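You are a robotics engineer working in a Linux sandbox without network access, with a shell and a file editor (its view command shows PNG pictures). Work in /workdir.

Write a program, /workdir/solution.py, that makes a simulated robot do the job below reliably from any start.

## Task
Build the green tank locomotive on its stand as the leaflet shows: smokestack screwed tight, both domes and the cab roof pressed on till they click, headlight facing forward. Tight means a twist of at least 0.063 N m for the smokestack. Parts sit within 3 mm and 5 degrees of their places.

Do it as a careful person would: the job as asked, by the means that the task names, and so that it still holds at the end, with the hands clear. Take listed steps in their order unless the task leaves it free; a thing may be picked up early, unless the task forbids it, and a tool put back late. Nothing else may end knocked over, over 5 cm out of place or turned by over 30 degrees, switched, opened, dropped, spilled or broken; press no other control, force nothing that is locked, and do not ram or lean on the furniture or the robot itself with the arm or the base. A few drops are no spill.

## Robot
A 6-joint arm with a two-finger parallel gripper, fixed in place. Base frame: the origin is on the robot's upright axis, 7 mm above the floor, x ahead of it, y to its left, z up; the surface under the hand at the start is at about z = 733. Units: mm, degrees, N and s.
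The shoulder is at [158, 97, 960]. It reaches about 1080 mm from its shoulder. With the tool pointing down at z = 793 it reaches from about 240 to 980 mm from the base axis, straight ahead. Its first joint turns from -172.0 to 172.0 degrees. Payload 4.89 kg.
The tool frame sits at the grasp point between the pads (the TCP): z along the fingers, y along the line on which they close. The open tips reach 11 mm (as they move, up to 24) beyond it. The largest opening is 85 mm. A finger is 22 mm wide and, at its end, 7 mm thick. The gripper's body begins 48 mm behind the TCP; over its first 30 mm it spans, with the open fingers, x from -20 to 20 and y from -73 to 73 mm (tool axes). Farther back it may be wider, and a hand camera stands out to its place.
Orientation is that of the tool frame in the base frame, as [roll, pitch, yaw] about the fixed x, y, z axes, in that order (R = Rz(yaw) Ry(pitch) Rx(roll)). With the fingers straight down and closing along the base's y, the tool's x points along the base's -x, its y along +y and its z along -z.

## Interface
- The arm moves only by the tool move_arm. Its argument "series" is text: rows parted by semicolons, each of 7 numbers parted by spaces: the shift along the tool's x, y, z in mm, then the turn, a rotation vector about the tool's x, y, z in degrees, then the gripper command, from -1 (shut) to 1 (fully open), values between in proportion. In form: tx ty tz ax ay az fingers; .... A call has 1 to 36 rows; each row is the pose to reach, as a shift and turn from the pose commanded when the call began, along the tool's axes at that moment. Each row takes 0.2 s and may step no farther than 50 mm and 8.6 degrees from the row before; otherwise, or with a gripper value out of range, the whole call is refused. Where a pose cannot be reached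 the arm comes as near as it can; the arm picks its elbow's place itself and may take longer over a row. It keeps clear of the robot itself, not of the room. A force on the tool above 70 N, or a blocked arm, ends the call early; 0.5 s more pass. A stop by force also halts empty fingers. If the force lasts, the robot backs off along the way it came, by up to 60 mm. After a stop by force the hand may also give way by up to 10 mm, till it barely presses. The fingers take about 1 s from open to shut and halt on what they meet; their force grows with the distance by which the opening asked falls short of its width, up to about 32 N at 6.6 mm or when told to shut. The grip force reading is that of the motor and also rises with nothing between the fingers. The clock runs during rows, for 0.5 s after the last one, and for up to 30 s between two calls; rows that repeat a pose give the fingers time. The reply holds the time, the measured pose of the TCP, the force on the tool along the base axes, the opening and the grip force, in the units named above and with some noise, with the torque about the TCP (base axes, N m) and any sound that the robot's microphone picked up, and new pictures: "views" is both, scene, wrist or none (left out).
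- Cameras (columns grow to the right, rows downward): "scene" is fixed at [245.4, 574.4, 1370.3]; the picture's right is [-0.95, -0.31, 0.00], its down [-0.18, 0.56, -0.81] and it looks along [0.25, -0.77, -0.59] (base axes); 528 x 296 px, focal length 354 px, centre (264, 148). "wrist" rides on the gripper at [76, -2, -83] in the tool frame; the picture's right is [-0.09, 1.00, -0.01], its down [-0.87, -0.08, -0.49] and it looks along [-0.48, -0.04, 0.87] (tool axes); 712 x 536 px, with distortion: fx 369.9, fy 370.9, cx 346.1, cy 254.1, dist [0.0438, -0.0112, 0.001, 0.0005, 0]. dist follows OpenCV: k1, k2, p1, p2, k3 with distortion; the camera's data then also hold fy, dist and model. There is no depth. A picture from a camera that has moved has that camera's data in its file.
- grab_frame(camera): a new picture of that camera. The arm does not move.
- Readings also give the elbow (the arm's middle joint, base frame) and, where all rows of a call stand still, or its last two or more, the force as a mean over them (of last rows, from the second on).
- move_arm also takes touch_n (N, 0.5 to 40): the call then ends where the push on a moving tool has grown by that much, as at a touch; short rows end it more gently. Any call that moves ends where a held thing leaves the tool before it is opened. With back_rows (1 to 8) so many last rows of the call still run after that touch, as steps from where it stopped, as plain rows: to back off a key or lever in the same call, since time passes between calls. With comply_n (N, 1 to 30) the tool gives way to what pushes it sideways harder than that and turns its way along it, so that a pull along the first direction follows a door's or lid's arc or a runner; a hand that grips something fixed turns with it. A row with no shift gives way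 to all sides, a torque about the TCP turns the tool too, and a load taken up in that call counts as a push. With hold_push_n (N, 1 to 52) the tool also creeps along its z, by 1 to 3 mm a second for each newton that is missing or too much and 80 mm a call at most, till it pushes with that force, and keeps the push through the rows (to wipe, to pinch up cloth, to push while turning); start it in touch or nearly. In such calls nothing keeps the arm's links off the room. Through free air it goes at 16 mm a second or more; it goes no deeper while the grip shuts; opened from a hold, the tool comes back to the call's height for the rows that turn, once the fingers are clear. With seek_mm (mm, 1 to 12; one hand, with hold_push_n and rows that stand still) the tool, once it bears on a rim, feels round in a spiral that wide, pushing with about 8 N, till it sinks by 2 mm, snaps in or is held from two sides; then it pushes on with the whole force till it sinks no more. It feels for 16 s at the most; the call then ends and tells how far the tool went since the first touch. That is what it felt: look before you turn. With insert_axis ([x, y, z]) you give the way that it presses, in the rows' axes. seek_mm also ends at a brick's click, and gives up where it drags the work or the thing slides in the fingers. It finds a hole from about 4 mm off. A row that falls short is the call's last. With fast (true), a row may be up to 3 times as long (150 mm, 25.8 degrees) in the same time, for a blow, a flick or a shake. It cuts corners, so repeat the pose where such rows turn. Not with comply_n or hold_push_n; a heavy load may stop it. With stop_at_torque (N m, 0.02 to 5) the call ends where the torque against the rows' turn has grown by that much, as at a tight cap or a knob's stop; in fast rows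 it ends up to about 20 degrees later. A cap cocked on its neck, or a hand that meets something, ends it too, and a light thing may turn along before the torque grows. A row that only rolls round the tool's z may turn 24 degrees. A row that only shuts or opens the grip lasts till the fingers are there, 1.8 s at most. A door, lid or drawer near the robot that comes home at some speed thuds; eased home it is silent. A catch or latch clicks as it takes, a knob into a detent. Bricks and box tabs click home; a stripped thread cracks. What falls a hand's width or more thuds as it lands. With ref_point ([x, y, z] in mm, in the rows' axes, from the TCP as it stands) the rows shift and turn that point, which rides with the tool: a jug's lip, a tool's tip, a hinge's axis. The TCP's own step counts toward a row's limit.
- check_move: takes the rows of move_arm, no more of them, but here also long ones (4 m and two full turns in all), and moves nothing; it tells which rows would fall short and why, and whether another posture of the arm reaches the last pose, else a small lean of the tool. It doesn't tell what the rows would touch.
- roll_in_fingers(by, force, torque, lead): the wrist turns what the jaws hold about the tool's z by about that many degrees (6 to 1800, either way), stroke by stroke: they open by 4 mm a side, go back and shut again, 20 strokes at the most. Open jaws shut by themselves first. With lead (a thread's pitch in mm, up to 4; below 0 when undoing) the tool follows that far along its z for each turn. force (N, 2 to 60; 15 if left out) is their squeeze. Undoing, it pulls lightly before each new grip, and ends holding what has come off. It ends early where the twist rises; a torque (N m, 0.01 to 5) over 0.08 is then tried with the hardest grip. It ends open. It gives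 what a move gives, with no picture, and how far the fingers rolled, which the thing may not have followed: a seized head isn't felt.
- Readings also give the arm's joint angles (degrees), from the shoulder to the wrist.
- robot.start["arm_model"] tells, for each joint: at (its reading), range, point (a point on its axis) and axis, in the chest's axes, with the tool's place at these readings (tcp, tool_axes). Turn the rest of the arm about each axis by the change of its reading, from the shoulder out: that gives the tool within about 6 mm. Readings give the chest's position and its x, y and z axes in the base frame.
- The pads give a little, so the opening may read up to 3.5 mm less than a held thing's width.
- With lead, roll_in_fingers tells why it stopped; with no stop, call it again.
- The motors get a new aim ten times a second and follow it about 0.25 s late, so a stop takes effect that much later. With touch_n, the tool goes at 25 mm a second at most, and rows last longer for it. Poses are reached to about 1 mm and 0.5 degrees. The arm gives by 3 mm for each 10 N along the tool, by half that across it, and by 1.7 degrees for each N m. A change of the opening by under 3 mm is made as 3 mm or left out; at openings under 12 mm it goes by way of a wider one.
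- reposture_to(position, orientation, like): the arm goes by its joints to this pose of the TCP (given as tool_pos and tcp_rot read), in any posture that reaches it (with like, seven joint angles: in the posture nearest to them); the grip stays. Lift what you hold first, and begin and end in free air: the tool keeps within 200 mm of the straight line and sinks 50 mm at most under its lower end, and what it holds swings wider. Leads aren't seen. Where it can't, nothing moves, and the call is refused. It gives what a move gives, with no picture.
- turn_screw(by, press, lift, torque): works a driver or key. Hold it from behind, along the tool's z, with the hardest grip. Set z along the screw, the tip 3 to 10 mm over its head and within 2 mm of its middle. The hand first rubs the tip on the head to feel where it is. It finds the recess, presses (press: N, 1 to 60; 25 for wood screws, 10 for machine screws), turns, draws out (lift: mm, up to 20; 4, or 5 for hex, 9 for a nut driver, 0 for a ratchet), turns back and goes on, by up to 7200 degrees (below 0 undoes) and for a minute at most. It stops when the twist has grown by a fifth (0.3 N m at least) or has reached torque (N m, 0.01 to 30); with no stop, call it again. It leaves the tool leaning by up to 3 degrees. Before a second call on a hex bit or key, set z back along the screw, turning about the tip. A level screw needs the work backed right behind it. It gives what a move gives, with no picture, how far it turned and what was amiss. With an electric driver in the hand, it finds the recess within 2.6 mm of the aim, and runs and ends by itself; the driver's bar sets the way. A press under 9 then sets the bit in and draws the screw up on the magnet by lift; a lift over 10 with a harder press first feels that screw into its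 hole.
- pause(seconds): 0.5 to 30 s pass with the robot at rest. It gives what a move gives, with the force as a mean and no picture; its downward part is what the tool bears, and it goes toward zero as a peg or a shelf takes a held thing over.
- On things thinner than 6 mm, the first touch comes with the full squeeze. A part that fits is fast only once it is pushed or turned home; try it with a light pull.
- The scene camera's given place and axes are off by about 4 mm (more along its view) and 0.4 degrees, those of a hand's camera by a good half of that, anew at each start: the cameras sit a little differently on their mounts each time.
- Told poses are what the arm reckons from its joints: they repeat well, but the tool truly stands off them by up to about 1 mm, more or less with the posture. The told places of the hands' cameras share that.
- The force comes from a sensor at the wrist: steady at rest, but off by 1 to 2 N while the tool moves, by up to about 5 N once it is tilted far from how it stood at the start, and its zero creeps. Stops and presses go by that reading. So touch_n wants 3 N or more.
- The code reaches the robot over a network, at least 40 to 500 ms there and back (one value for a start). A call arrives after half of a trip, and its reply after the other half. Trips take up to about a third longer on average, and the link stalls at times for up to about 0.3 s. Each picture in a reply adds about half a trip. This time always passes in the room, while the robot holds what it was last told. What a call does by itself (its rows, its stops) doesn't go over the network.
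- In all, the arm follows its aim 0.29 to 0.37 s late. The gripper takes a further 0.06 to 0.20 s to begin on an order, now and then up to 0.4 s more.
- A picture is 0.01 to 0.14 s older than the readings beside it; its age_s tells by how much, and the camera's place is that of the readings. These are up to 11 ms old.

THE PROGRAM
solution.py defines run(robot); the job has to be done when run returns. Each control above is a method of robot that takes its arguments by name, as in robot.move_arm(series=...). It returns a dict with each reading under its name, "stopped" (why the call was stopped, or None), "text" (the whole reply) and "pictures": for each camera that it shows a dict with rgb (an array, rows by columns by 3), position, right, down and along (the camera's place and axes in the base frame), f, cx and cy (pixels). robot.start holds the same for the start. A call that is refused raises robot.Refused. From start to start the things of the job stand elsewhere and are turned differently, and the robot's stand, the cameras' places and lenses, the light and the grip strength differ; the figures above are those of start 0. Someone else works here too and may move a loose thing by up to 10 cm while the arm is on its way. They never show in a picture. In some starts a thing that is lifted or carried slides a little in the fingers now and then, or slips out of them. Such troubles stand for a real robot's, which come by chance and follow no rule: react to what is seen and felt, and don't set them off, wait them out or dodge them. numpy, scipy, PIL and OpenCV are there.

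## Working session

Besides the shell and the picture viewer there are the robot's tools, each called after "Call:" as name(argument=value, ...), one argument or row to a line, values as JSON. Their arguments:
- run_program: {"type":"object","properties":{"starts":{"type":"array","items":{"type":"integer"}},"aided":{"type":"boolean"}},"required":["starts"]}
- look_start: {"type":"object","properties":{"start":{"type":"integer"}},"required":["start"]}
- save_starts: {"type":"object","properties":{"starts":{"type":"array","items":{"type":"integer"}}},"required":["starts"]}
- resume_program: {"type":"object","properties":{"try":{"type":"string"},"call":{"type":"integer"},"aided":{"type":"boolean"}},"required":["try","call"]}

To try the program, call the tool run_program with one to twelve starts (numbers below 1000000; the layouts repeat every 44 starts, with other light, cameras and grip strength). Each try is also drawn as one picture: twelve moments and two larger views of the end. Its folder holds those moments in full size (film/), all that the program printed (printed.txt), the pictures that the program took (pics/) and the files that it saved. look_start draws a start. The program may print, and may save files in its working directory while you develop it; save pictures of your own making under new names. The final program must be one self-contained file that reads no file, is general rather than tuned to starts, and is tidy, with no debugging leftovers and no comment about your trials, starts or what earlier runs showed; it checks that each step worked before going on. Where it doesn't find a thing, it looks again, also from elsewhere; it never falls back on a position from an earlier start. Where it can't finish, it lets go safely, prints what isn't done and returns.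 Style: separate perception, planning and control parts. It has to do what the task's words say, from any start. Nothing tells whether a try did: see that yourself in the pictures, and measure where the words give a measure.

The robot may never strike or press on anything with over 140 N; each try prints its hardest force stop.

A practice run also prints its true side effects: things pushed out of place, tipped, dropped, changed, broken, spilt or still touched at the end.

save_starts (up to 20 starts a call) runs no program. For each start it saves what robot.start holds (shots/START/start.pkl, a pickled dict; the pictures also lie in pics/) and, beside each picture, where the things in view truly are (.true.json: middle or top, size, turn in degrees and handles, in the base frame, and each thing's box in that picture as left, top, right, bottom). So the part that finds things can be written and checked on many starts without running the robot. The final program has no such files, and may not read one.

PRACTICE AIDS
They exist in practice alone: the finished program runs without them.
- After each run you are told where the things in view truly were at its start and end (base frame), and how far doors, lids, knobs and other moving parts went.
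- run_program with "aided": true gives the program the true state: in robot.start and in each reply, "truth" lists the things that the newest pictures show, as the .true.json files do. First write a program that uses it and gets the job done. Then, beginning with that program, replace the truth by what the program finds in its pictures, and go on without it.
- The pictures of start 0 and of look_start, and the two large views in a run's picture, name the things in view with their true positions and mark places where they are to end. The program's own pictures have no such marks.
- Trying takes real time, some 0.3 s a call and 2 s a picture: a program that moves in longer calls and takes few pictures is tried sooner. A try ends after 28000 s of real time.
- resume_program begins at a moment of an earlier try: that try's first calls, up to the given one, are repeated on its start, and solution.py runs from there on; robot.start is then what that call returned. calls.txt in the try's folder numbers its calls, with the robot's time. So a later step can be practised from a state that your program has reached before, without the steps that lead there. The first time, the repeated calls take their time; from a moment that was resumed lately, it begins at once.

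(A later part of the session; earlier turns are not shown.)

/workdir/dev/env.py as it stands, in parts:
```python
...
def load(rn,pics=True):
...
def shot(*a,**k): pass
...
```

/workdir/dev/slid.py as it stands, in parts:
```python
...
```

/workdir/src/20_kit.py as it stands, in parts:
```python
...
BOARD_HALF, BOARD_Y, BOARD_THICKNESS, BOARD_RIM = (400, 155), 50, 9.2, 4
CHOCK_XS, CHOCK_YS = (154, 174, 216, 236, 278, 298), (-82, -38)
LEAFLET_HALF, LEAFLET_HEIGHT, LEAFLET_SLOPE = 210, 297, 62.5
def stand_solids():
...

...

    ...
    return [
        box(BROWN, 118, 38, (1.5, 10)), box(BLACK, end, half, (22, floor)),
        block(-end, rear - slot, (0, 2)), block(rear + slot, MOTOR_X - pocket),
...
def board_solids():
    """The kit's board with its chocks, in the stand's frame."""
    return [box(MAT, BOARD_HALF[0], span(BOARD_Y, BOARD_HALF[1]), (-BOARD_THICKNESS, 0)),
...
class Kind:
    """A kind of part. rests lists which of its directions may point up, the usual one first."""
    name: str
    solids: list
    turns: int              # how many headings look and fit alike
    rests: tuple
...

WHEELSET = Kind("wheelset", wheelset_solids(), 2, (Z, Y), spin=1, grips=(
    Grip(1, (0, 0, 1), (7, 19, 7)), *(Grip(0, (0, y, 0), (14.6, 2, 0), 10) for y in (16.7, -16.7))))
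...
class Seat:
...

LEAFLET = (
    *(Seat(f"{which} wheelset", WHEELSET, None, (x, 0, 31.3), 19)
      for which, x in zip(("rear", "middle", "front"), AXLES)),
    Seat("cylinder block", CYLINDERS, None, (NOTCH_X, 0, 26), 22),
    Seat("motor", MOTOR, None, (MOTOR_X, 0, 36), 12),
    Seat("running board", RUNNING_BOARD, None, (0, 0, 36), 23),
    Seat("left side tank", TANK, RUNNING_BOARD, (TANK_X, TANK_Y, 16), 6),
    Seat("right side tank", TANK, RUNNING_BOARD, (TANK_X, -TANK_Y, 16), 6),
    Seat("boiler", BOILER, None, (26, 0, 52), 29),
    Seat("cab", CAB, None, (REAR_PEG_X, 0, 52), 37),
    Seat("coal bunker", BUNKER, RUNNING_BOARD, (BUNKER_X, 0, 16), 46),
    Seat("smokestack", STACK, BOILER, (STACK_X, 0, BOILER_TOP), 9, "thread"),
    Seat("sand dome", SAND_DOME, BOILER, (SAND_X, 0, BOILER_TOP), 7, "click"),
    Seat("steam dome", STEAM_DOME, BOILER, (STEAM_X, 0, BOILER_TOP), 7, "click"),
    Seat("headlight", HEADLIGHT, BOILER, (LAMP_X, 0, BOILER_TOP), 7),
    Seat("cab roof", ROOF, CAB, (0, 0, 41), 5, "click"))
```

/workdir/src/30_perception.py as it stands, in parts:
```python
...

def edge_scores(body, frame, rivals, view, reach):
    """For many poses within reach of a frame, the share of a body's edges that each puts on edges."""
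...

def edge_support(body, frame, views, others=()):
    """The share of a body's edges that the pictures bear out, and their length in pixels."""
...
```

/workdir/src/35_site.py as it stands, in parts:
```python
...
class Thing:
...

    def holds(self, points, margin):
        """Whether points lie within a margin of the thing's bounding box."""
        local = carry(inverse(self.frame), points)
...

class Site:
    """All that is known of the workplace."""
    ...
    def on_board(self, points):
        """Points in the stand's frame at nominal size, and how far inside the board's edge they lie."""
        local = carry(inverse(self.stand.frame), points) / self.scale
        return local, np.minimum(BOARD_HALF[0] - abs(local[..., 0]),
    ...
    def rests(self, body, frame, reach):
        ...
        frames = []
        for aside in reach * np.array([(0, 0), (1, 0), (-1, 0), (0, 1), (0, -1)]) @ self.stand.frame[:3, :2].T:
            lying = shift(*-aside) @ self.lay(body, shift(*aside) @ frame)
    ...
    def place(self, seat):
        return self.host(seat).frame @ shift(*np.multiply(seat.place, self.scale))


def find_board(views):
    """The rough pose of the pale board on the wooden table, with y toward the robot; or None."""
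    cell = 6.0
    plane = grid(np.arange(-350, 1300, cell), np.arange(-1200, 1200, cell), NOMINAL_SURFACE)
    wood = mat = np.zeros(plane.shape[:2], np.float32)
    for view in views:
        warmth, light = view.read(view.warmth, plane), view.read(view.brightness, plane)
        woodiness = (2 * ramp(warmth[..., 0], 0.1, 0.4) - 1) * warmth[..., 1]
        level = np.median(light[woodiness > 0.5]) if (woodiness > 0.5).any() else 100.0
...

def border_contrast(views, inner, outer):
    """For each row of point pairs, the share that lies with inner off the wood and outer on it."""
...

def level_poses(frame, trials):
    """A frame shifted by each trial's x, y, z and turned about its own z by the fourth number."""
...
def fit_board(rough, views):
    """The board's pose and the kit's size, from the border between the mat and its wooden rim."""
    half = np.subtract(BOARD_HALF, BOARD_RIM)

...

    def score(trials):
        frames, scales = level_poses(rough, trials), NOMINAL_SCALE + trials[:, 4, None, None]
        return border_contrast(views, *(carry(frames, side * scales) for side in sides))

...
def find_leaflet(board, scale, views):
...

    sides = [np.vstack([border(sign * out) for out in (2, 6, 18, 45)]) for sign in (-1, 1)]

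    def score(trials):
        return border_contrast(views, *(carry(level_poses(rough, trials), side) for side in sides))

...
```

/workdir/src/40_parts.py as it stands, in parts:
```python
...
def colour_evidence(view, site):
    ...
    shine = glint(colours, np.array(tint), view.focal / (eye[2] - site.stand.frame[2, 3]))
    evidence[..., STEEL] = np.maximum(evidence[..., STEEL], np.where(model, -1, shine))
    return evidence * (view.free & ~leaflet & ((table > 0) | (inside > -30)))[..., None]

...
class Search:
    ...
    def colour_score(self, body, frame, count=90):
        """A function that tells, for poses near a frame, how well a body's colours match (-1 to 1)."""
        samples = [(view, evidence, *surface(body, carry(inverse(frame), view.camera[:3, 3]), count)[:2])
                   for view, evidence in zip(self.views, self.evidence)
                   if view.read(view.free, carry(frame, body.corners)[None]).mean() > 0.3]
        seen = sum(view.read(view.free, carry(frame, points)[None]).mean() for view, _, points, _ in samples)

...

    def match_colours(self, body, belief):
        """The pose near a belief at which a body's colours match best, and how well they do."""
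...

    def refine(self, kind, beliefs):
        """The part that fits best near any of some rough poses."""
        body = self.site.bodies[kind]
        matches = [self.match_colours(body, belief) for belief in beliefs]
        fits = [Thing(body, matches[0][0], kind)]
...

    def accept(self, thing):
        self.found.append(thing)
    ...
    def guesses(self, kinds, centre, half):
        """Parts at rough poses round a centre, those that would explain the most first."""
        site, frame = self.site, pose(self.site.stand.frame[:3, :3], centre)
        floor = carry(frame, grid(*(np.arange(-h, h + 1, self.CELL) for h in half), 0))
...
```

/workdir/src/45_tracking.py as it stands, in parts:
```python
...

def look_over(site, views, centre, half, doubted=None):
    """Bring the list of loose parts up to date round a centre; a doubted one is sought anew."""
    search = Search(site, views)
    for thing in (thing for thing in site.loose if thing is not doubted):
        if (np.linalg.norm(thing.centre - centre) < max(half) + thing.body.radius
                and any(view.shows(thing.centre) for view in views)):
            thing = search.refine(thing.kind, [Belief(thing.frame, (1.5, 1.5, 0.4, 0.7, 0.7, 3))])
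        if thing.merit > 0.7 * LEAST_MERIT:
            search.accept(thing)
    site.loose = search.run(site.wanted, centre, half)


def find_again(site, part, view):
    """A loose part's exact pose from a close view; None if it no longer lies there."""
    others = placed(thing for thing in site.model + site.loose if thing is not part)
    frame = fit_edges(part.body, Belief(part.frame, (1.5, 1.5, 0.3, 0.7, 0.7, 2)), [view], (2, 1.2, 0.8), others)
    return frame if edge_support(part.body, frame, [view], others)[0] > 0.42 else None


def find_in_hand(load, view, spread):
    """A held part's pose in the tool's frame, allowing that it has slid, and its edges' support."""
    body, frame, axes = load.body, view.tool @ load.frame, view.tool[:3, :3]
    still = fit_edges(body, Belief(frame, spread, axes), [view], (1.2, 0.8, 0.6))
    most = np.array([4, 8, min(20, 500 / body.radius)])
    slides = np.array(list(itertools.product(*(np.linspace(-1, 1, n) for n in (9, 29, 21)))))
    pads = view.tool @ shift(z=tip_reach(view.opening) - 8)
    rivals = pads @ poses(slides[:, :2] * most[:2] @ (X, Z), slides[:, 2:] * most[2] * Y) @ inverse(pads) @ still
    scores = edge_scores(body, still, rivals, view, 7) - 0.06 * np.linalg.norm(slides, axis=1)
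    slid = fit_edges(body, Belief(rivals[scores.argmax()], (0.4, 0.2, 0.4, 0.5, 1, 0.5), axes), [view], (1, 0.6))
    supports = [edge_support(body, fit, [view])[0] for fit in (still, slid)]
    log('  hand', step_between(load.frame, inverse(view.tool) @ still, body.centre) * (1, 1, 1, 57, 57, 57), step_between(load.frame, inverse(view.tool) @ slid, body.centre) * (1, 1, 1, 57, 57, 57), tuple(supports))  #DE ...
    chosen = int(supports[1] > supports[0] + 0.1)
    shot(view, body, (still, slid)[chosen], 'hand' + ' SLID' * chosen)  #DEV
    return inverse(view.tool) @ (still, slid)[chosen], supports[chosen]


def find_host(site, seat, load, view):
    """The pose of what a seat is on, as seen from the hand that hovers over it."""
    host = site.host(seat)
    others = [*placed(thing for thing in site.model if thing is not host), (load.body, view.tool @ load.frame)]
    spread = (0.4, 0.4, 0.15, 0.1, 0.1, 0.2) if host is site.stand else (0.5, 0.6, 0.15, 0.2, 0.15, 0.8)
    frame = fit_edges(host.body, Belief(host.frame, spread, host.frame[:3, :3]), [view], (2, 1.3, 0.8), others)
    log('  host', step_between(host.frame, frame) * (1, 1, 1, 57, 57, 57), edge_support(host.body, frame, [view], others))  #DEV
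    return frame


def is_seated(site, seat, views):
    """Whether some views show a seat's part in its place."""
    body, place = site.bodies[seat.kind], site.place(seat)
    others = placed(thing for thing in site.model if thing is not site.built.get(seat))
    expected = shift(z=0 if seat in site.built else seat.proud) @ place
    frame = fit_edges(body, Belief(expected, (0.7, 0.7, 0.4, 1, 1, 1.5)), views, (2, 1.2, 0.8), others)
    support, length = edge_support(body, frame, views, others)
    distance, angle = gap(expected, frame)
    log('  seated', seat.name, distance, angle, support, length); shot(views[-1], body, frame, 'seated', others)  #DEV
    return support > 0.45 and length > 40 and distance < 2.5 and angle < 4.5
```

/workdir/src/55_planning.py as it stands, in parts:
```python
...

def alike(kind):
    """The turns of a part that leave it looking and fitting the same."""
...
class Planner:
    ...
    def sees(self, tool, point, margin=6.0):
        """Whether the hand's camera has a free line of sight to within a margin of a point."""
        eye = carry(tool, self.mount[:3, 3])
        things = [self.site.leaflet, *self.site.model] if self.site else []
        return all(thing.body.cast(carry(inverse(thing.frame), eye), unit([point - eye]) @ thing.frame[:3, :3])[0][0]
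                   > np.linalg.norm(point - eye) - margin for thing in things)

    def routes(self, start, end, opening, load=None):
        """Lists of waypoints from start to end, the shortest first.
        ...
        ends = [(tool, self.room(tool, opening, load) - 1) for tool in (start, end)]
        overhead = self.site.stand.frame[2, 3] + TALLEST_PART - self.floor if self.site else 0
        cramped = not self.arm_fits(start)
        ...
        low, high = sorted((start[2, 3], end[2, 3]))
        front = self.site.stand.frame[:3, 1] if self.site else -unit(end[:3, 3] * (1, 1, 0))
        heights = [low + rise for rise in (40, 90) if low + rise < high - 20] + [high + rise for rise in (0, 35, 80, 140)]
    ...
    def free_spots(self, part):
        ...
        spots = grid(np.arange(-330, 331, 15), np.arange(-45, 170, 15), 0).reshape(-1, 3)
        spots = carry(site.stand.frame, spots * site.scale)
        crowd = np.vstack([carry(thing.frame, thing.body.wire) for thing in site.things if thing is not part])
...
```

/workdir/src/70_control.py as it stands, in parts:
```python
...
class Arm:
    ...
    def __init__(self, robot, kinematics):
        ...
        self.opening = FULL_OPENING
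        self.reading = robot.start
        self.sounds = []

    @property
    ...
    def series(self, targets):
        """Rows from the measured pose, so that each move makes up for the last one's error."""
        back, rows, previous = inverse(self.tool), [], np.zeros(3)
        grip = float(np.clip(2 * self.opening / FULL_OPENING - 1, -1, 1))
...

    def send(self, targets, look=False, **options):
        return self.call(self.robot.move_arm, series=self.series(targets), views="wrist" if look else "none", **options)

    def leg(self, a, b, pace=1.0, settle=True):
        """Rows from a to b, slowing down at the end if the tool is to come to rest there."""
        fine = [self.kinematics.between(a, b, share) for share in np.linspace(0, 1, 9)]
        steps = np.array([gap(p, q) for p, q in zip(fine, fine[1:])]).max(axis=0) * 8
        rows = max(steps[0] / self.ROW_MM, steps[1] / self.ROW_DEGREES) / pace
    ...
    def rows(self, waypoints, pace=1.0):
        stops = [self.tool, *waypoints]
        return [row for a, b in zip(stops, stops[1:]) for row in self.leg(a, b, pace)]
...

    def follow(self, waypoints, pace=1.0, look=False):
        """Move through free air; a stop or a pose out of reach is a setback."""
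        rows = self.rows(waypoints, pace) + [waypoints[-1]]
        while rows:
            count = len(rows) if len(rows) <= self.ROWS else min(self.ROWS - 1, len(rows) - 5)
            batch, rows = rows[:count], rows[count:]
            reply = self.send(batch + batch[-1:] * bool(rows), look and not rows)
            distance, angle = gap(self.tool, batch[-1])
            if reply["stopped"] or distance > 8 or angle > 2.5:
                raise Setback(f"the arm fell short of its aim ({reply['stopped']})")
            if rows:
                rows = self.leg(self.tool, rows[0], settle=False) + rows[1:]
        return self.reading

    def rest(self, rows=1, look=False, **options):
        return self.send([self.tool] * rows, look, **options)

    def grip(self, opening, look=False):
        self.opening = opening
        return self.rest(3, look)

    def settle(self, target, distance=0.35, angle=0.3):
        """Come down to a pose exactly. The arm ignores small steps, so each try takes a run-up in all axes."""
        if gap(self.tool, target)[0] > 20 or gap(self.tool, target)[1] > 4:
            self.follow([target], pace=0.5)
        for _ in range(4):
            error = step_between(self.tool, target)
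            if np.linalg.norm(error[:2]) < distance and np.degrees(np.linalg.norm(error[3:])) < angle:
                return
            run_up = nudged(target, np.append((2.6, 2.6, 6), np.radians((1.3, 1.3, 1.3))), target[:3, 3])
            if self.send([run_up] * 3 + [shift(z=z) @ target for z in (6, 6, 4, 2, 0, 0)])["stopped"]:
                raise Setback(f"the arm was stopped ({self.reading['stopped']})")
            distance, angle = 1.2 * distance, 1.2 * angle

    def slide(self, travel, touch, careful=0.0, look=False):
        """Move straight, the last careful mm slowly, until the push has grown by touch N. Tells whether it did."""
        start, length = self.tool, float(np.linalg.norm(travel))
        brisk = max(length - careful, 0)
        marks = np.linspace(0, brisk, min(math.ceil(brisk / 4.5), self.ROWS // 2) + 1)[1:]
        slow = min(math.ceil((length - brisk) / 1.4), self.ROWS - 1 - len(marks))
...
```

View /workdir/tmp/a.jpg

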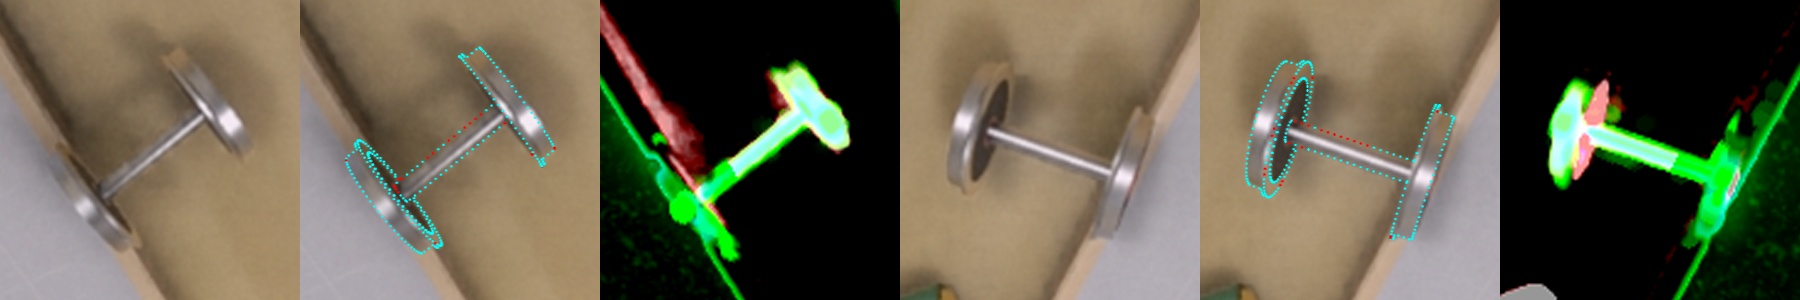

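```bash
cd /workdir && cp -r src tmp/src_v1 && python - <<'E'
import re
def sub(fn,a,b,n=1):
    s=open(fn).read(); assert s.count(a)>=1,(fn,a); 
    if n==1: assert s.count(a)==1,(fn,a,s.count(a))
    open(fn,'w').write(s.replace(a,b))
def between(fn,a,b,new):
    s=open(fn).read(); i=s.index(a); j=s.index(b,i) if b else len(s); open(fn,'w').write(s[:i]+new+s[j:])
open('dev/ed.py','w').write('''def sub(fn,a,b,n=1):
    fn='/workdir/src/'+fn; s=open(fn).read(); assert s.count(a)==n,(fn,a,s.count(a)); open(fn,'w').write(s.replace(a,b))
def between(fn,a,b,new):
    fn='/workdir/src/'+fn; s=open(fn).read(); i=s.index(a); j=s.index(b,i+1) if b else len(s); open(fn,'w').write(s[:i]+new+s[j:])
''')
E
cd dev && python - <<'E'
from ed import *
between('30_perception.py','def edge_scores','def edge_support','''def edge_score(body, frame, views, reach, others=()):
    """A function that tells, for poses within reach of a frame, the share of a body's edges that lie on edges."""
    tables = []
    for outline, pixels in outlines(body, frame, views, reach, others):
        steps = np.arange(-40, 41) * pixels / 36
        nearness = np.exp(-0.5 * ((steps[:, None, None] - outline.offsets) / max(1.0, pixels / 16)) ** 2)
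        tables.append((outline, 36 / pixels, (nearness * outline.strength).max(axis=2)))

    def score(frames):
        borne, length = np.zeros(len(frames)), 1.0
        for outline, fineness, support in tables:
            view = outline.view
            moved = view.project(carry(inverse(view.camera) @ frames, outline.points)) - outline.pixels
            rows = np.clip(np.round((moved * outline.normals).sum(axis=2) * fineness), -40, 40).astype(int) + 40
            borne += np.take_along_axis(support, rows, 0) @ outline.length
            length += outline.length.sum()
        return borne / length

    return score


def best_pose(body, belief, score, rounds, count):
    """The pose near a belief that scores best, and its score."""
    centre, spread = carry(belief.frame, body.centre), np.array(belief.spread)

    def moved(trials):
        return poses(centre + trials[:, :3], trials[:, 3:]) @ shift(*-centre) @ belief.frame

    best, value = climb(lambda t: score(moved(t)) - 0.004 * ((t / spread) ** 2).sum(axis=1), spread, rounds, count)
    return moved(best[None])[0], value


def sideways_shift(body, frame, view, reach):
    """The shift across the line of sight, within reach, that puts most of a body's edges on edges."""
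    across = swing(Z, carry(frame, body.centre) - view.camera[:3, 3])
    shifts = grid(*[np.linspace(-reach, reach, 25)] * 2, 0).reshape(-1, 3) @ across.T
    return shifts[edge_score(body, frame, [view], reach)(poses(shifts, 0 * shifts) @ frame).argmax()]


''')
f='35_site.py'
sub(f,'''        """Points in the stand's frame at nominal size, and how far inside the board's edge they lie."""
        local = carry(inverse(self.stand.frame), points) / self.scale''','''        """Points in the board's frame at nominal size, and how far inside its edge they lie."""
        local = carry(inverse(self.board.frame), points) / self.scale''')
sub(f,'@ self.stand.frame[:3, :2].T','@ self.board.frame[:3, :2].T')
sub(f,'''        return self.host(seat).frame @ shift(*np.multiply(seat.place, self.scale))
''','''        return self.host(seat).frame @ shift(*np.multiply(seat.place, self.scale))

    def put(self, seat):
        """Note that a part now sits on its seat, yet to be fastened."""
        self.built[seat] = Thing(self.bodies[seat.kind], shift(z=seat.proud) @ self.place(seat), seat.kind)

    def move_model(self, frame):
        change = frame @ inverse(self.stand.frame)
        for thing in self.model:
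            thing.frame = change @ thing.frame
''')
sub('20_kit.py','''"""The kit's board with its chocks, in the stand's frame."""''','''"""The kit's board with its chocks; its origin lies under the stand."""''')
f='40_parts.py'
sub(f,'site.stand.frame[2, 3]','site.board.frame[2, 3]',2)
sub(f,'pose(self.site.stand.frame[:3, :3], centre)','pose(self.site.board.frame[:3, :3], centre)')
sub(f,'''np.where(model, -1, shine))''','''np.where(model, -1, shine))
    evidence[..., STEEL] = np.maximum(evidence[..., STEEL], np.where(inside < 15, -0.3, -1))''')
sub(f,'''        samples = [(view, evidence, *surface(body, carry(inverse(frame), view.camera[:3, 3]), count)[:2])
                   for view, evidence in zip(self.views, self.evidence)
                   if view.read(view.free, carry(frame, body.corners)[None]).mean() > 0.3]
''','''        samples = []
        for view, evidence in zip(self.views, self.evidence):
            if view.read(view.free, carry(frame, body.corners)[None]).mean() > 0.3:
                points, materials, _ = surface(body, carry(inverse(frame), view.camera[:3, 3]), count)
                clear = in_sight(view.camera[:3, 3], carry(frame, points), self.hiders(body, frame), body.radius / 4)
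                if clear.mean() > 0.25:
                    samples.append((view, evidence, points[clear], materials[clear]))
''')
between(f,'    def match_colours','    def refine','')
sub(f,'''        matches = [self.match_colours(body, belief) for belief in beliefs]''','''        matches = [best_pose(body, belief, self.colour_score(body, belief.frame), 7, 60) for belief in beliefs]''')
sub(f,'''    def accept(self, thing):''','''    def refine_freely(self, thing):
        """The part that fits best near a thing, if it may be propped up or cocked in any way."""
        body, frame = thing.body, thing.frame
        spread = (3, 3, 3, *[min(12, 250 / body.radius)] * 3)
        for _ in range(2):
            hiders, colours = self.hiders(body, frame), self.colour_score(body, frame)
            edges = edge_score(body, frame, self.views, 9, hiders)
            frame = best_pose(body, Belief(frame, spread), lambda frames: colours(frames) + 3 * edges(frames), 14, 300)[0]
        return self.rate(thing.kind, fit_edges(body, Belief(frame, spread), self.views, (2, 1.2, 0.8), hiders))

    def accept(self, thing):''')
sub('35_site.py','''class Site:''','''def in_sight(eye, points, hiders, margin):
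    """Whether an eye sees to within a margin of each point, past some (body, frame) pairs."""
    free = np.ones(len(points), bool)
    for body, frame in hiders:
        depths = body.cast(carry(inverse(frame), eye), unit(points - eye) @ frame[:3, :3])[0]
        free &= depths > np.linalg.norm(points - eye, axis=1) - margin
    return free


class Site:''')
f='55_planning.py'
between(f,'        eye = carry(tool, self.mount[:3, 3])','    def routes','''        things = [self.site.leaflet, *self.site.model] if self.site else []
        return in_sight(carry(tool, self.mount[:3, 3]), point[None], placed(things), margin)[0]

''')
sub(f,'self.site.stand.frame[2, 3] + TALLEST_PART','self.site.board.frame[2, 3] + TALLEST_PART')
sub(f,'front = self.site.stand.frame[:3, 1]','front = self.site.board.frame[:3, 1]')
sub(f,'carry(site.stand.frame, spots * site.scale)','carry(site.board.frame, spots * site.scale)')
E
grep -n "stand.frame" ../src/*.py | cut -c1-170; python slid.py 017 | cut -c1-220 | head -50; cat t7.py
```

```text
../src/35_site.py:130:        change = frame @ inverse(self.stand.frame)
../src/80_job.py:108:        board = site.stand.frame @ shift(y=BOARD_Y * site.scale)
../src/80_job.py:335:        centre = carry(self.site.stand.frame, 75 * Z)
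../src/80_job.py:346:                    self.look_at(carry(self.site.stand.frame, (0, 40, 60)), 330, 0, 15)
start0 cab 0 [-1.3  0.2 -0.  -0.1 -1.9 -0.1] [0.51, 0.6]
start0 steam dome 0 [ 0.2  0.1 -0.8  0.1  4.3 -0. ] [0.63, 0.73]
start0 headlight 0 [-0.8  0.1  1.1 -0.   3.8  0.1] [0.63, 0.74]
start1 middle wheelset 0 [ 0.3  0.  -2.3 -0.1  4.2  0.3] [0.5, 0.61]
start10 front wheelset 0 [ 2.1 -0.1  0.3 -0.9  2.  -0.1] [0.57, 0.68]
start10 steam dome 0 [ 0.3  0.1 -1.4  0.   6.3 -0. ] [0.62, 0.83]
start4 coal bunker 0 [-0.5  0.   1.1 -0.1  3.5  0. ] [0.54, 0.66]
start4 smokestack 2 [ 1.7  0.2  3.   0.2  4.  -0.3] [0.54, 0.67]
start4 smokestack 2 [ -2.8   0.2  -1.5   0.1 -13.8   0.1] [0.27, 0.87]
start5 coal bunker 0 [-0.4 -0.1  1.1  0.   2.6  0.1] [0.6, 0.69]
start6 cab 0 [-1.1  0.6 -0.7 -0.5 -2.1 -0.2] [0.45, 0.58]
start6 coal bunker 0 [-0.3  0.1  0.5 -0.   2.9  0. ] [0.57, 0.66]
start6 steam dome 0 [ 0.2 -0.  -0.7 -0.   4.4 -0. ] [0.69, 0.8]
start7 running board 0 [ 0.2  0.2  5.2 -0.5 -0.1 -0. ] [0.32, 0.81]
start7 coal bunker 0 [-0.7 -0.2  2.2  0.1  2.7  0.1] [0.55, 0.79]
start7 steam dome 0 [ 0.8 -0.3 -1.9  0.1  0.2  0. ] [0.63, 0.78]
start7 headlight 0 [-0.1  0.1  2.6 -0.1 -1.5  0.1] [0.36, 0.69]
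from env import *
ims=[]
for st in [int(a) for a in sys.argv[2:]] or STARTS:
    site,V,W,T=survey_of(st); t0=time.time(); S=Search(site,V); t1=time.time()
    n=[0]; r0=S.refine
    def ref(k,f): n[0]+=1; return r0(k,f)
    S.refine=ref
    found=S.run(LARGEST_FIRST,site.board.centre,(470,290)); t2=time.time(); used=set(); good=[]
    for o in T:
        k=NAMES[o['name']]; m=[t for t in found if t.kind is k and np.linalg.norm(t.centre-o['centre'])<6]
        if m:
            t=m[0]; used.add(t); tilt=angle_between(t.frame[:3,2],Z); good.append((round(float(t.merit),2),k.name))
            dy=abs(wrap((heading(t.frame[:3,1])+90-o['yaw'])*k.turns))/k.turns if k.turns<24 and o['tilt']<20 else 0
            if k is not WHEELSET and abs(tilt-o['tilt'])>7 or dy>7: print('  pose',k.name,round(tilt),o['tilt'],round(dy),round(t.merit,2))
        else:
            print('  MISS',k.name,o['tilt'],site.on_board(np.array(o['centre']))[0].round(),sum(v.shows(np.array(o['centre'])) for v in V))
            vs=sorted([v for v in V if v.shows(np.array(o['centre']))],key=lambda v:np.linalg.norm(v.camera[:3,3]-o['centre']))
            if vs: ims.append(draw(vs[0],placed(found),(site.bodies[k],shift(*(o['centre']-site.bodies[k].centre))),200)); cv2.putText(ims[-1],f'{st} miss {k.name}',(2,12),0,0.4,(0,0,255))
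    for t in found:
        if t not in used:
            print('  false',t.kind.name,round(t.merit,2),site.on_board(t.centre)[0].round())
            v=min(V,key=lambda v:np.linalg.norm(v.camera[:3,3]-t.centre)-999*v.shows(t.centre)); ims.append(draw(v,placed([t]),placed([t])[0],200)); cv2.putText(ims[-1],f'{st} false {t.kind.name}',(2,12),0,0.4,(255,0,0))
    print(st,len(found),n,round(t1-t0,1),round(t2-t1,1),sorted(good)[:3],flush=True)
if ims: sheet(ims[:40],8,sys.argv[1])
```

```bash
cd /workdir/dev && cat > t13.py <<'E'
from env import *
R=load('018_start10'); ns=sorted(R)[10:]
M0=tool_pose(R[ns[0]]); C=M0; rows=[]
for n in ns[1:]:
    r=R[n]; row=np.array(r['kw']['series'].split(';')[-1].split(),float); C=C@poses(row[None,:3],row[None,3:6])[0]
    rows.append([*(inverse(M0)@C)[:3,3],*(inverse(M0)@tool_pose(r))[:3,3]])
rows=np.array(rows); print(rows[:30]); e=rows[:,3:]-rows[:,:3]; print(e.std(0),np.ptp(e,axis=0))
E
python t13.py
```

```text
[[ 0.62  0.15  3.1   0.77  0.18  2.7 ]
 [ 0.93 -0.25  0.5   0.85  0.25  0.7 ]
 [ 1.14 -0.72  2.9   0.77  0.18  2.6 ]
 [ 1.59 -0.48  0.41  1.99  0.22  0.21]
 [ 0.81 -0.28  3.3   0.91  0.18  3.41]
 [ 1.23  0.03  0.01  1.14  0.24  0.31]
 [ 1.4   0.26  2.81  1.77  0.29  2.31]
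 [ 1.24  0.73  0.61  1.88  1.21  0.21]
 [ 0.95  0.28  3.51  0.84  0.25  3.4 ]
 [ 1.1   0.77  0.21  0.96  1.17  0.41]
 [ 1.11  0.33  2.91  0.88  1.24  2.21]
 [ 0.63  0.29  0.8   0.95  0.89  0.51]
 [ 0.06  0.6   3.4  -0.34  1.07  3.6 ]
 [-0.31  0.93 -0.1  -0.25  1.    0.3 ]
 [-0.78  1.31  2.7  -0.31  1.63  2.2 ]
 [-1.21  1.09  0.6  -1.3   1.39  0.5 ]
 [-0.67  1.1   3.2  -0.24  1.7   2.9 ]
 [-0.46  1.56  0.4  -0.37  1.57  0.  ]
 [-0.13  2.15  3.5  -0.36  2.41  3.1 ]
 [-0.38  2.91  0.5  -0.66  3.49  0.2 ]
 [-0.34  2.59  3.4  -0.76  3.27  3.  ]
 [ 0.27  3.13  0.51  0.68  3.51  0.91]
 [-0.57  3.43  2.7  -0.57  4.54  2.6 ]
 [-0.62  4.23  0.2  -0.57  4.26  0.6 ]
 [-0.69  5.31  2.71 -0.68  5.54  2.61]
 [ 0.01  5.73  0.21  0.14  6.29  0.31]
 [-0.12  5.38  3.01 -0.02  6.15  3.11]
 [-0.72  5.9   0.01 -0.92  6.4   0.11]
 [-0.44  6.16  3.01 -0.59  6.17  2.51]
 [ 0.32  5.89  0.61  0.42  6.42  0.71]]
[0.29 0.31 0.28] [1.27 1.57 1.11]
```

```bash
cd /workdir/dev && python - <<'E'
from ed import *
f='70_control.py'
sub(f,'''        self.reading = robot.start
''','''        self.reading = robot.start
        self.aim = self.tool    # the commanded pose, round which the tool's own scatters a little
''')
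sub(f,'''        """Rows from the measured pose, so that each move makes up for the last one's error."""
        back, rows, previous = inverse(self.tool), [], np.zeros(3)''','''        back, rows, previous = inverse(self.aim), [], np.zeros(3)''')
between(f,'    def send','    def leg','''    def send(self, targets, look=False, **options):
        """Move through some poses, a row for each. Tells why the move was stopped, if it was."""
        reply = self.call(self.robot.move_arm, series=self.series(targets), views="wrist" if look else "none", **options)
        self.aim = self.tool if reply["stopped"] or "out of reach" in reply["text"] else targets[-1]
        return reply["stopped"] or ""

''')
sub(f,'stops = [self.tool, *waypoints]','stops = [self.aim, *waypoints]')
between(f,'    def follow',None,'''    def follow(self, waypoints, pace=1.0, look=False):
        """Move through free air; a stop or a pose out of reach is a setback."""
        rows = self.rows(waypoints, pace) + [waypoints[-1]]
        while rows:
            count = len(rows) if len(rows) <= self.ROWS else min(self.ROWS - 1, len(rows) - 5)
            batch, rows = rows[:count], rows[count:]
            stopped = self.send(batch + batch[-1:] * bool(rows), look and not rows)
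            distance, angle = gap(self.tool, batch[-1])
            trust = 0.2 if distance < 1.3 and angle < 0.7 else 1.0
            self.aim = nudged(self.aim, trust * step_between(self.aim, self.tool), self.aim[:3, 3])
            if stopped or distance > 8 or angle > 2.5:
                raise Setback(f"the arm fell short of its aim ({stopped})")
            if rows:
                rows = self.leg(self.aim, rows[0], settle=False) + rows[1:]

    def rest(self, look=False):
        self.send([self.aim] * 3, look)

    def grip(self, opening, look=False):
        self.opening = opening
        self.rest(look)

    def slide(self, travel, touch, careful=0.0, look=False):
        """Move straight, the last careful mm slowly, until the push has grown by touch N. Tells whether it did."""
        start, length, way = self.aim, float(np.linalg.norm(travel)), unit(travel)
        brisk = max(length - careful, 0)
        marks = np.linspace(0, brisk, min(math.ceil(brisk / 4.5), self.ROWS // 2) + 1)[1:]
        slow = min(math.ceil((length - brisk) / 1.2), self.ROWS - 1 - len(marks))
        marks = [*marks, *np.linspace(brisk, length, slow + 1)[1:], length]
        stopped = self.send([shift(*way * mark) @ start for mark in marks], look, touch_n=touch)
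        if "row's line" in stopped:
            self.aim = shift(*way * ((self.tool - start)[:3, 3] @ way)) @ start
        return bool(stopped)

    def sink(self, height, touch, careful=60.0):
        """Go straight down toward a height until the push has grown by touch N."""
        return self.slide(Z * (height - self.aim[2, 3]), touch, careful)

    def hop(self, point):
        """Lift a little and move across to just above a point."""
        over = pose(self.aim[:3, :3], point + 3 * Z)
        self.send([shift(z=3) @ self.aim] * 2 + [over] * 2)

    def roll(self, degrees, force, torque, lead):
        """Spin what stands between the fingers, until the twist rises to a torque. Tells how far."""
        reply = self.call(self.robot.roll_in_fingers, by=degrees, force=force, torque=torque, lead=lead)
        self.opening, self.aim = self.width, self.tool
        return reply["fingers rolled"]

    def twist(self, width, torque):
        """Grip what stands between the fingers and turn it slowly. Tells whether it withstood a torque."""
        start, opening = self.aim, self.opening
        self.grip(width)
        withstood = self.holding and "torque grew" in self.send(
            [start @ turned(Z, 0.7 * row) for row in range(1, 31)], stop_at_torque=torque)
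        log('  twisted', self.width, gap(start, self.tool), self.reading['stopped'], self.reading['ft_torque'])  #DEV
        self.grip(opening)
        self.send([start] * 2)
        return withstood
''')

f='35_site.py'
between(f,'def border_contrast','def level_poses','''def border_contrast(views, images, lower, higher):
    """For each row of point pairs, the share in which the views' images step up from one to the other."""
    contrast, seen = 0, 0.5
    for view, image in zip(views, images):
        a, b = view.read(image, lower), view.read(image, higher)
        both = a[..., 1] * b[..., 1] > 0.99
        contrast, seen = contrast + both * np.tanh((b[..., 0] - a[..., 0]) / 0.25), seen + both
    return (contrast / seen).mean(axis=1)


def rectangles(half, margins, z=0.0):
    """Points along a rectangle, once for each margin by which it is grown."""
    xs, ys = (np.linspace(-0.95, 0.95, n) * h for n, h in zip((20, 10), half))
    return np.vstack([side for out in margins
                      for side in (*grid(xs, span(0, half[1] + out), z), *grid(span(0, half[0] + out), ys, z))])


''')
between(f,'    half = np.subtract(BOARD_HALF, BOARD_RIM)','    def score(trials):','''    sides = [rectangles(np.subtract(BOARD_HALF, BOARD_RIM), sign * np.array([1, 3, 9, 25])) for sign in (-1, 1)]
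    images = [view.warmth for view in views]

''')
sub(f,'border_contrast(views, *(carry(frames, side * scales)','border_contrast(views, images, *(carry(frames, side * scales)')
sub(f,'''(2, 6, 18, 45)]) for sign in (-1, 1)]
''','''(2, 6, 18, 45)]) for sign in (-1, 1)]
    images = [view.warmth for view in views]
''')
sub(f,'border_contrast(views, *(carry(level_poses','border_contrast(views, images, *(carry(level_poses')
f='20_kit.py'
sub(f,'box(BROWN, 118, 38, (1.5, 10))','box(BROWN, *PLINTH_HALF, (1.5, 10))')
sub(f,'CHOCK_XS, CHOCK_YS = (154, 174, 216, 236, 278, 298), (-82, -38)','PLINTH_HALF, CHOCK_XS, CHOCK_YS = (118, 38), (154, 174, 216, 236, 278, 298), (-82, -38)')
sub(f,'''    name: str
    kind: Kind
    host: Kind''','''    step: int
    name: str
    kind: Kind
    host: Kind''')
between(f,'LEAFLET = (',None,'''LEAFLET = (
    *(Seat(2, f"{which} wheelset", WHEELSET, None, (x, 0, 31.3), 19)
      for which, x in zip(("rear", "middle", "front"), AXLES)),
    Seat(3, "cylinder block", CYLINDERS, None, (NOTCH_X, 0, 26), 22),
    Seat(3, "motor", MOTOR, None, (MOTOR_X, 0, 36), 12),
    Seat(4, "running board", RUNNING_BOARD, None, (0, 0, 36), 23),
    Seat(5, "left side tank", TANK, RUNNING_BOARD, (TANK_X, TANK_Y, 16), 6),
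    Seat(5, "right side tank", TANK, RUNNING_BOARD, (TANK_X, -TANK_Y, 16), 6),
    Seat(6, "boiler", BOILER, None, (26, 0, 52), 29),
    Seat(7, "cab", CAB, None, (REAR_PEG_X, 0, 52), 37),
    Seat(7, "coal bunker", BUNKER, RUNNING_BOARD, (BUNKER_X, 0, 16), 46),
    Seat(8, "smokestack", STACK, BOILER, (STACK_X, 0, BOILER_TOP), 9, "thread"),
    Seat(9, "sand dome", SAND_DOME, BOILER, (SAND_X, 0, BOILER_TOP), 7, "click"),
    Seat(9, "steam dome", STEAM_DOME, BOILER, (STEAM_X, 0, BOILER_TOP), 7, "click"),
    Seat(10, "cab roof", ROOF, CAB, (0, 0, 41), 5, "click"),
    Seat(10, "headlight", HEADLIGHT, BOILER, (LAMP_X, 0, BOILER_TOP), 7))
''')
f='45_tracking.py'
between(f,'def look_over','def find_again','''def look_over(site, views, centre, half, doubted=None):
    """Bring the list of loose parts up to date round a centre; a doubted one is also sought anew."""
    search = Search(site, views)

    def updated(thing):
        return search.refine(thing.kind, [Belief(thing.frame, (1.5, 1.5, 0.4, 0.7, 0.7, 3))])

    for thing in (thing for thing in site.loose if thing is not doubted):
        if (np.linalg.norm(thing.centre - centre) < max(half) + thing.body.radius
                and any(view.shows(thing.centre) for view in views)):
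            thing = updated(thing)
        if thing.merit > 0.7 * LEAST_MERIT:
            search.accept(thing)
    if doubted is None:
        site.loose = search.run(site.wanted, centre, half)
        return
    level, propped = updated(doubted), search.refine_freely(doubted)
    log('  former', level.merit, propped.merit, gap(level.frame, propped.frame))  #DEV
    former = propped if propped.merit > level.merit + 0.08 else level
    site.loose = search.run(site.wanted, centre, half)
    rivals = [thing for thing in site.loose if thing.overlaps(former)]
    if former.merit > LEAST_MERIT and all(standing(former) > 1.1 * standing(rival) for rival in rivals):
        site.loose = [thing for thing in site.loose if thing not in rivals] + [former]


''')
between(f,'def find_in_hand','def find_host','''def find_in_hand(load, view, spread):
    """A held part's pose in the tool's frame, allowing that it has sunk or slid, and its edges' support."""
    body, axes = load.body, view.tool[:3, :3]
    still = fit_edges(body, Belief(view.tool @ load.frame, spread, axes), [view], (1.2, 0.8, 0.6))
    score = edge_score(body, still, [view], 7)
    pads = view.tool @ shift(z=tip_reach(view.opening) - 8)

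    def best_of(slides, spread):
        rivals = pads @ poses(slides[:, :2] @ (X, Z), slides[:, 2:] * Y) @ inverse(pads) @ still
        best = (score(rivals) - 0.06 * np.linalg.norm(slides / most, axis=1)).argmax()
        return fit_edges(body, Belief(rivals[best], spread, axes), [view], (1, 0.6))

    most = np.array([4, 8, min(20, 500 / body.radius)])
    sunk = best_of(np.outer(np.linspace(0, 8, 33), (-axes[2, 0], -axes[2, 2], 0)), (0.2, 0.2, 0.4, 0.4, 0.5, 0.4))
    slid = best_of(most * list(itertools.product(*(np.linspace(-1, 1, n) for n in (9, 29, 21)))),
                   (0.4, 0.2, 0.4, 0.5, 1, 0.5))
    fits = still, sunk, slid
    supports = [edge_support(body, fit, [view])[0] for fit in fits]
    chosen = np.argmax(np.subtract(supports, (0, 0.08, 0.22)))
    log('  hand', *[step_between(load.frame, inverse(view.tool) @ fit, body.centre) * (1, 1, 1, 57, 57, 57) for fit in (still, fits[chosen or 2])], tuple(supports), ('', 'SUNK', 'SLID')[chosen])  #DEV
    shot(view, body, fits[chosen], 'hand' + ('', ' SUNK', ' SLID')[chosen])  #DEV
    return inverse(view.tool) @ fits[chosen], supports[chosen]


def find_model(site, views):
    """The stand's pose. It is loose on the board, so its dark plinth is also sought farther round."""
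    stand, others = site.stand, placed([*site.built.values(), *site.loose])
    sides = [site.scale * rectangles(PLINTH_HALF, margins, 6) for margins in ((-2, -5, -12), (3, 8, 20))]
    images = [np.dstack([0.5 * np.log(view.brightness + 5), view.free]) for view in views]

    def score(trials):
        return border_contrast(views, images, *(carry(level_poses(stand.frame, trials), side) for side in sides))

    pushed = level_poses(stand.frame, climb(score, (25, 25, 0.001, 10), count=200)[0][None])[0]
    fits = [fit_edges(stand.body, Belief(frame, (slack, slack, 0.003, 0.001, 0.001, slack)), views, reaches, others)
            for frame, slack, reaches in ((stand.frame, 1, (2, 1.2, 0.8)), (pushed, 3, (4, 3, 2, 1.2, 0.8)))]
    supports = [edge_support(stand.body, fit, views, others)[0] for fit in fits]
    log('  model', *[(step_between(stand.frame, fit) * (1, 1, 1, 57, 57, 57))[[0, 1, 5]] for fit in (*fits, pushed)], tuple(supports))  #DEV
    return fits[int(supports[1] > supports[0] + 0.03)]


''')
between(f,'def is_seated',None,'''def lies_as(part, frame):
    """Whether a pose is as good as a part's own."""
    kind, body = part.kind, part.body
    if kind.spin is None:
        angle = min(gap(frame, twin)[1] for twin in part.frame @ alike(kind))
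    else:
        angle = min(angle_between(frame[:3, kind.spin], twin[:3, kind.spin]) for twin in part.frame @ alike(kind))
    return np.linalg.norm(carry(frame, body.centre) - part.centre) < 2.8 and angle < max(4.5, 140 / body.radius)


def seat_support(site, seat, views):
    """The share of a built part's edges that some views bear out in its place."""
    part = site.built[seat]
    others = placed(thing for thing in site.model if thing is not part)
    frame = fit_edges(part.body, Belief(part.frame, (0.7, 0.7, 0.7, 1.5, 1.5, 1.5)), views, (2, 1.2, 0.8), others)
    support, length = edge_support(part.body, frame, views, others)
    log('  seated', seat.name, *gap(part.frame, frame), support, length); shot(views[-1], part.body, frame, 'seated', others)  #DEV
    return support if length > 40 and lies_as(part, frame) else 0.0


def reassess(site, seat, views):
    """Count a built part as loose again if some views show that it lies otherwise or is gone."""
    support, part = seat_support(site, seat, views), site.built.pop(seat)
    search = Search(site, views)
    colour = search.colour_score(part.body, part.frame, 300)(part.frame[None])[0]
    cocked = search.refine_freely(part)
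    cocked.merit = edge_support(part.body, cocked.frame, views, placed(site.model))[0]
    for thing in site.loose:
        search.accept(thing)
    rivals = [cocked, *search.run([seat.kind], part.centre, (60, 60))[len(site.loose):]]
    best = max(rivals, key=lambda thing: thing.merit)
    log('  REASSESS', support, colour, [(round(float(t.merit), 2), np.round(gap(t.frame, part.frame), 1)) for t in rivals]); shot(views[0], part.body, best.frame, 'rival', placed(site.model))  #DEV
    if best.merit > max(SEATED, support + 0.12) and not lies_as(part, best.frame):
        site.loose.append(best)
    elif colour > -0.2:
        site.built[seat] = part
''')
sub(f,'def look_over','SEATED = 0.48           # the share of its edges that a part in its place shows at least\n\n\ndef look_over')
s=open('/workdir/src/55_planning.py').read(); i=s.index('def alike'); j=s.index('@cache\ndef holds'); al=s[i:j]
sub('55_planning.py',al,'''def likeliest_spot(catches):
    """Where a hole most likely is, from the expected place, given the points at which a part has caught."""
    spots = grid(*[np.linspace(-2.5, 2.5, 21)] * 2, catches[-1][2]).reshape(-1, 3)
    ruled_out = np.exp(-0.5 * (((spots[:, None] - catches) / (0.7, 0.7, 3)) ** 2).sum(axis=2))
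    return spots[(np.exp(-0.5 * (spots[:, :2] ** 2).sum(axis=1)) * (1 - 0.9 * ruled_out).prod(axis=1)).argmax()]


''')
sub('20_kit.py','WHEELSET = Kind(',al+'WHEELSET = Kind(')
E
grep -n "out of reach" -r /workdir/runs/0*/calls.txt | head -3; grep -n "fingers rolled" -r /workdir/runs/020_start4/*.txt | head -2
```

```text
(no output)
```

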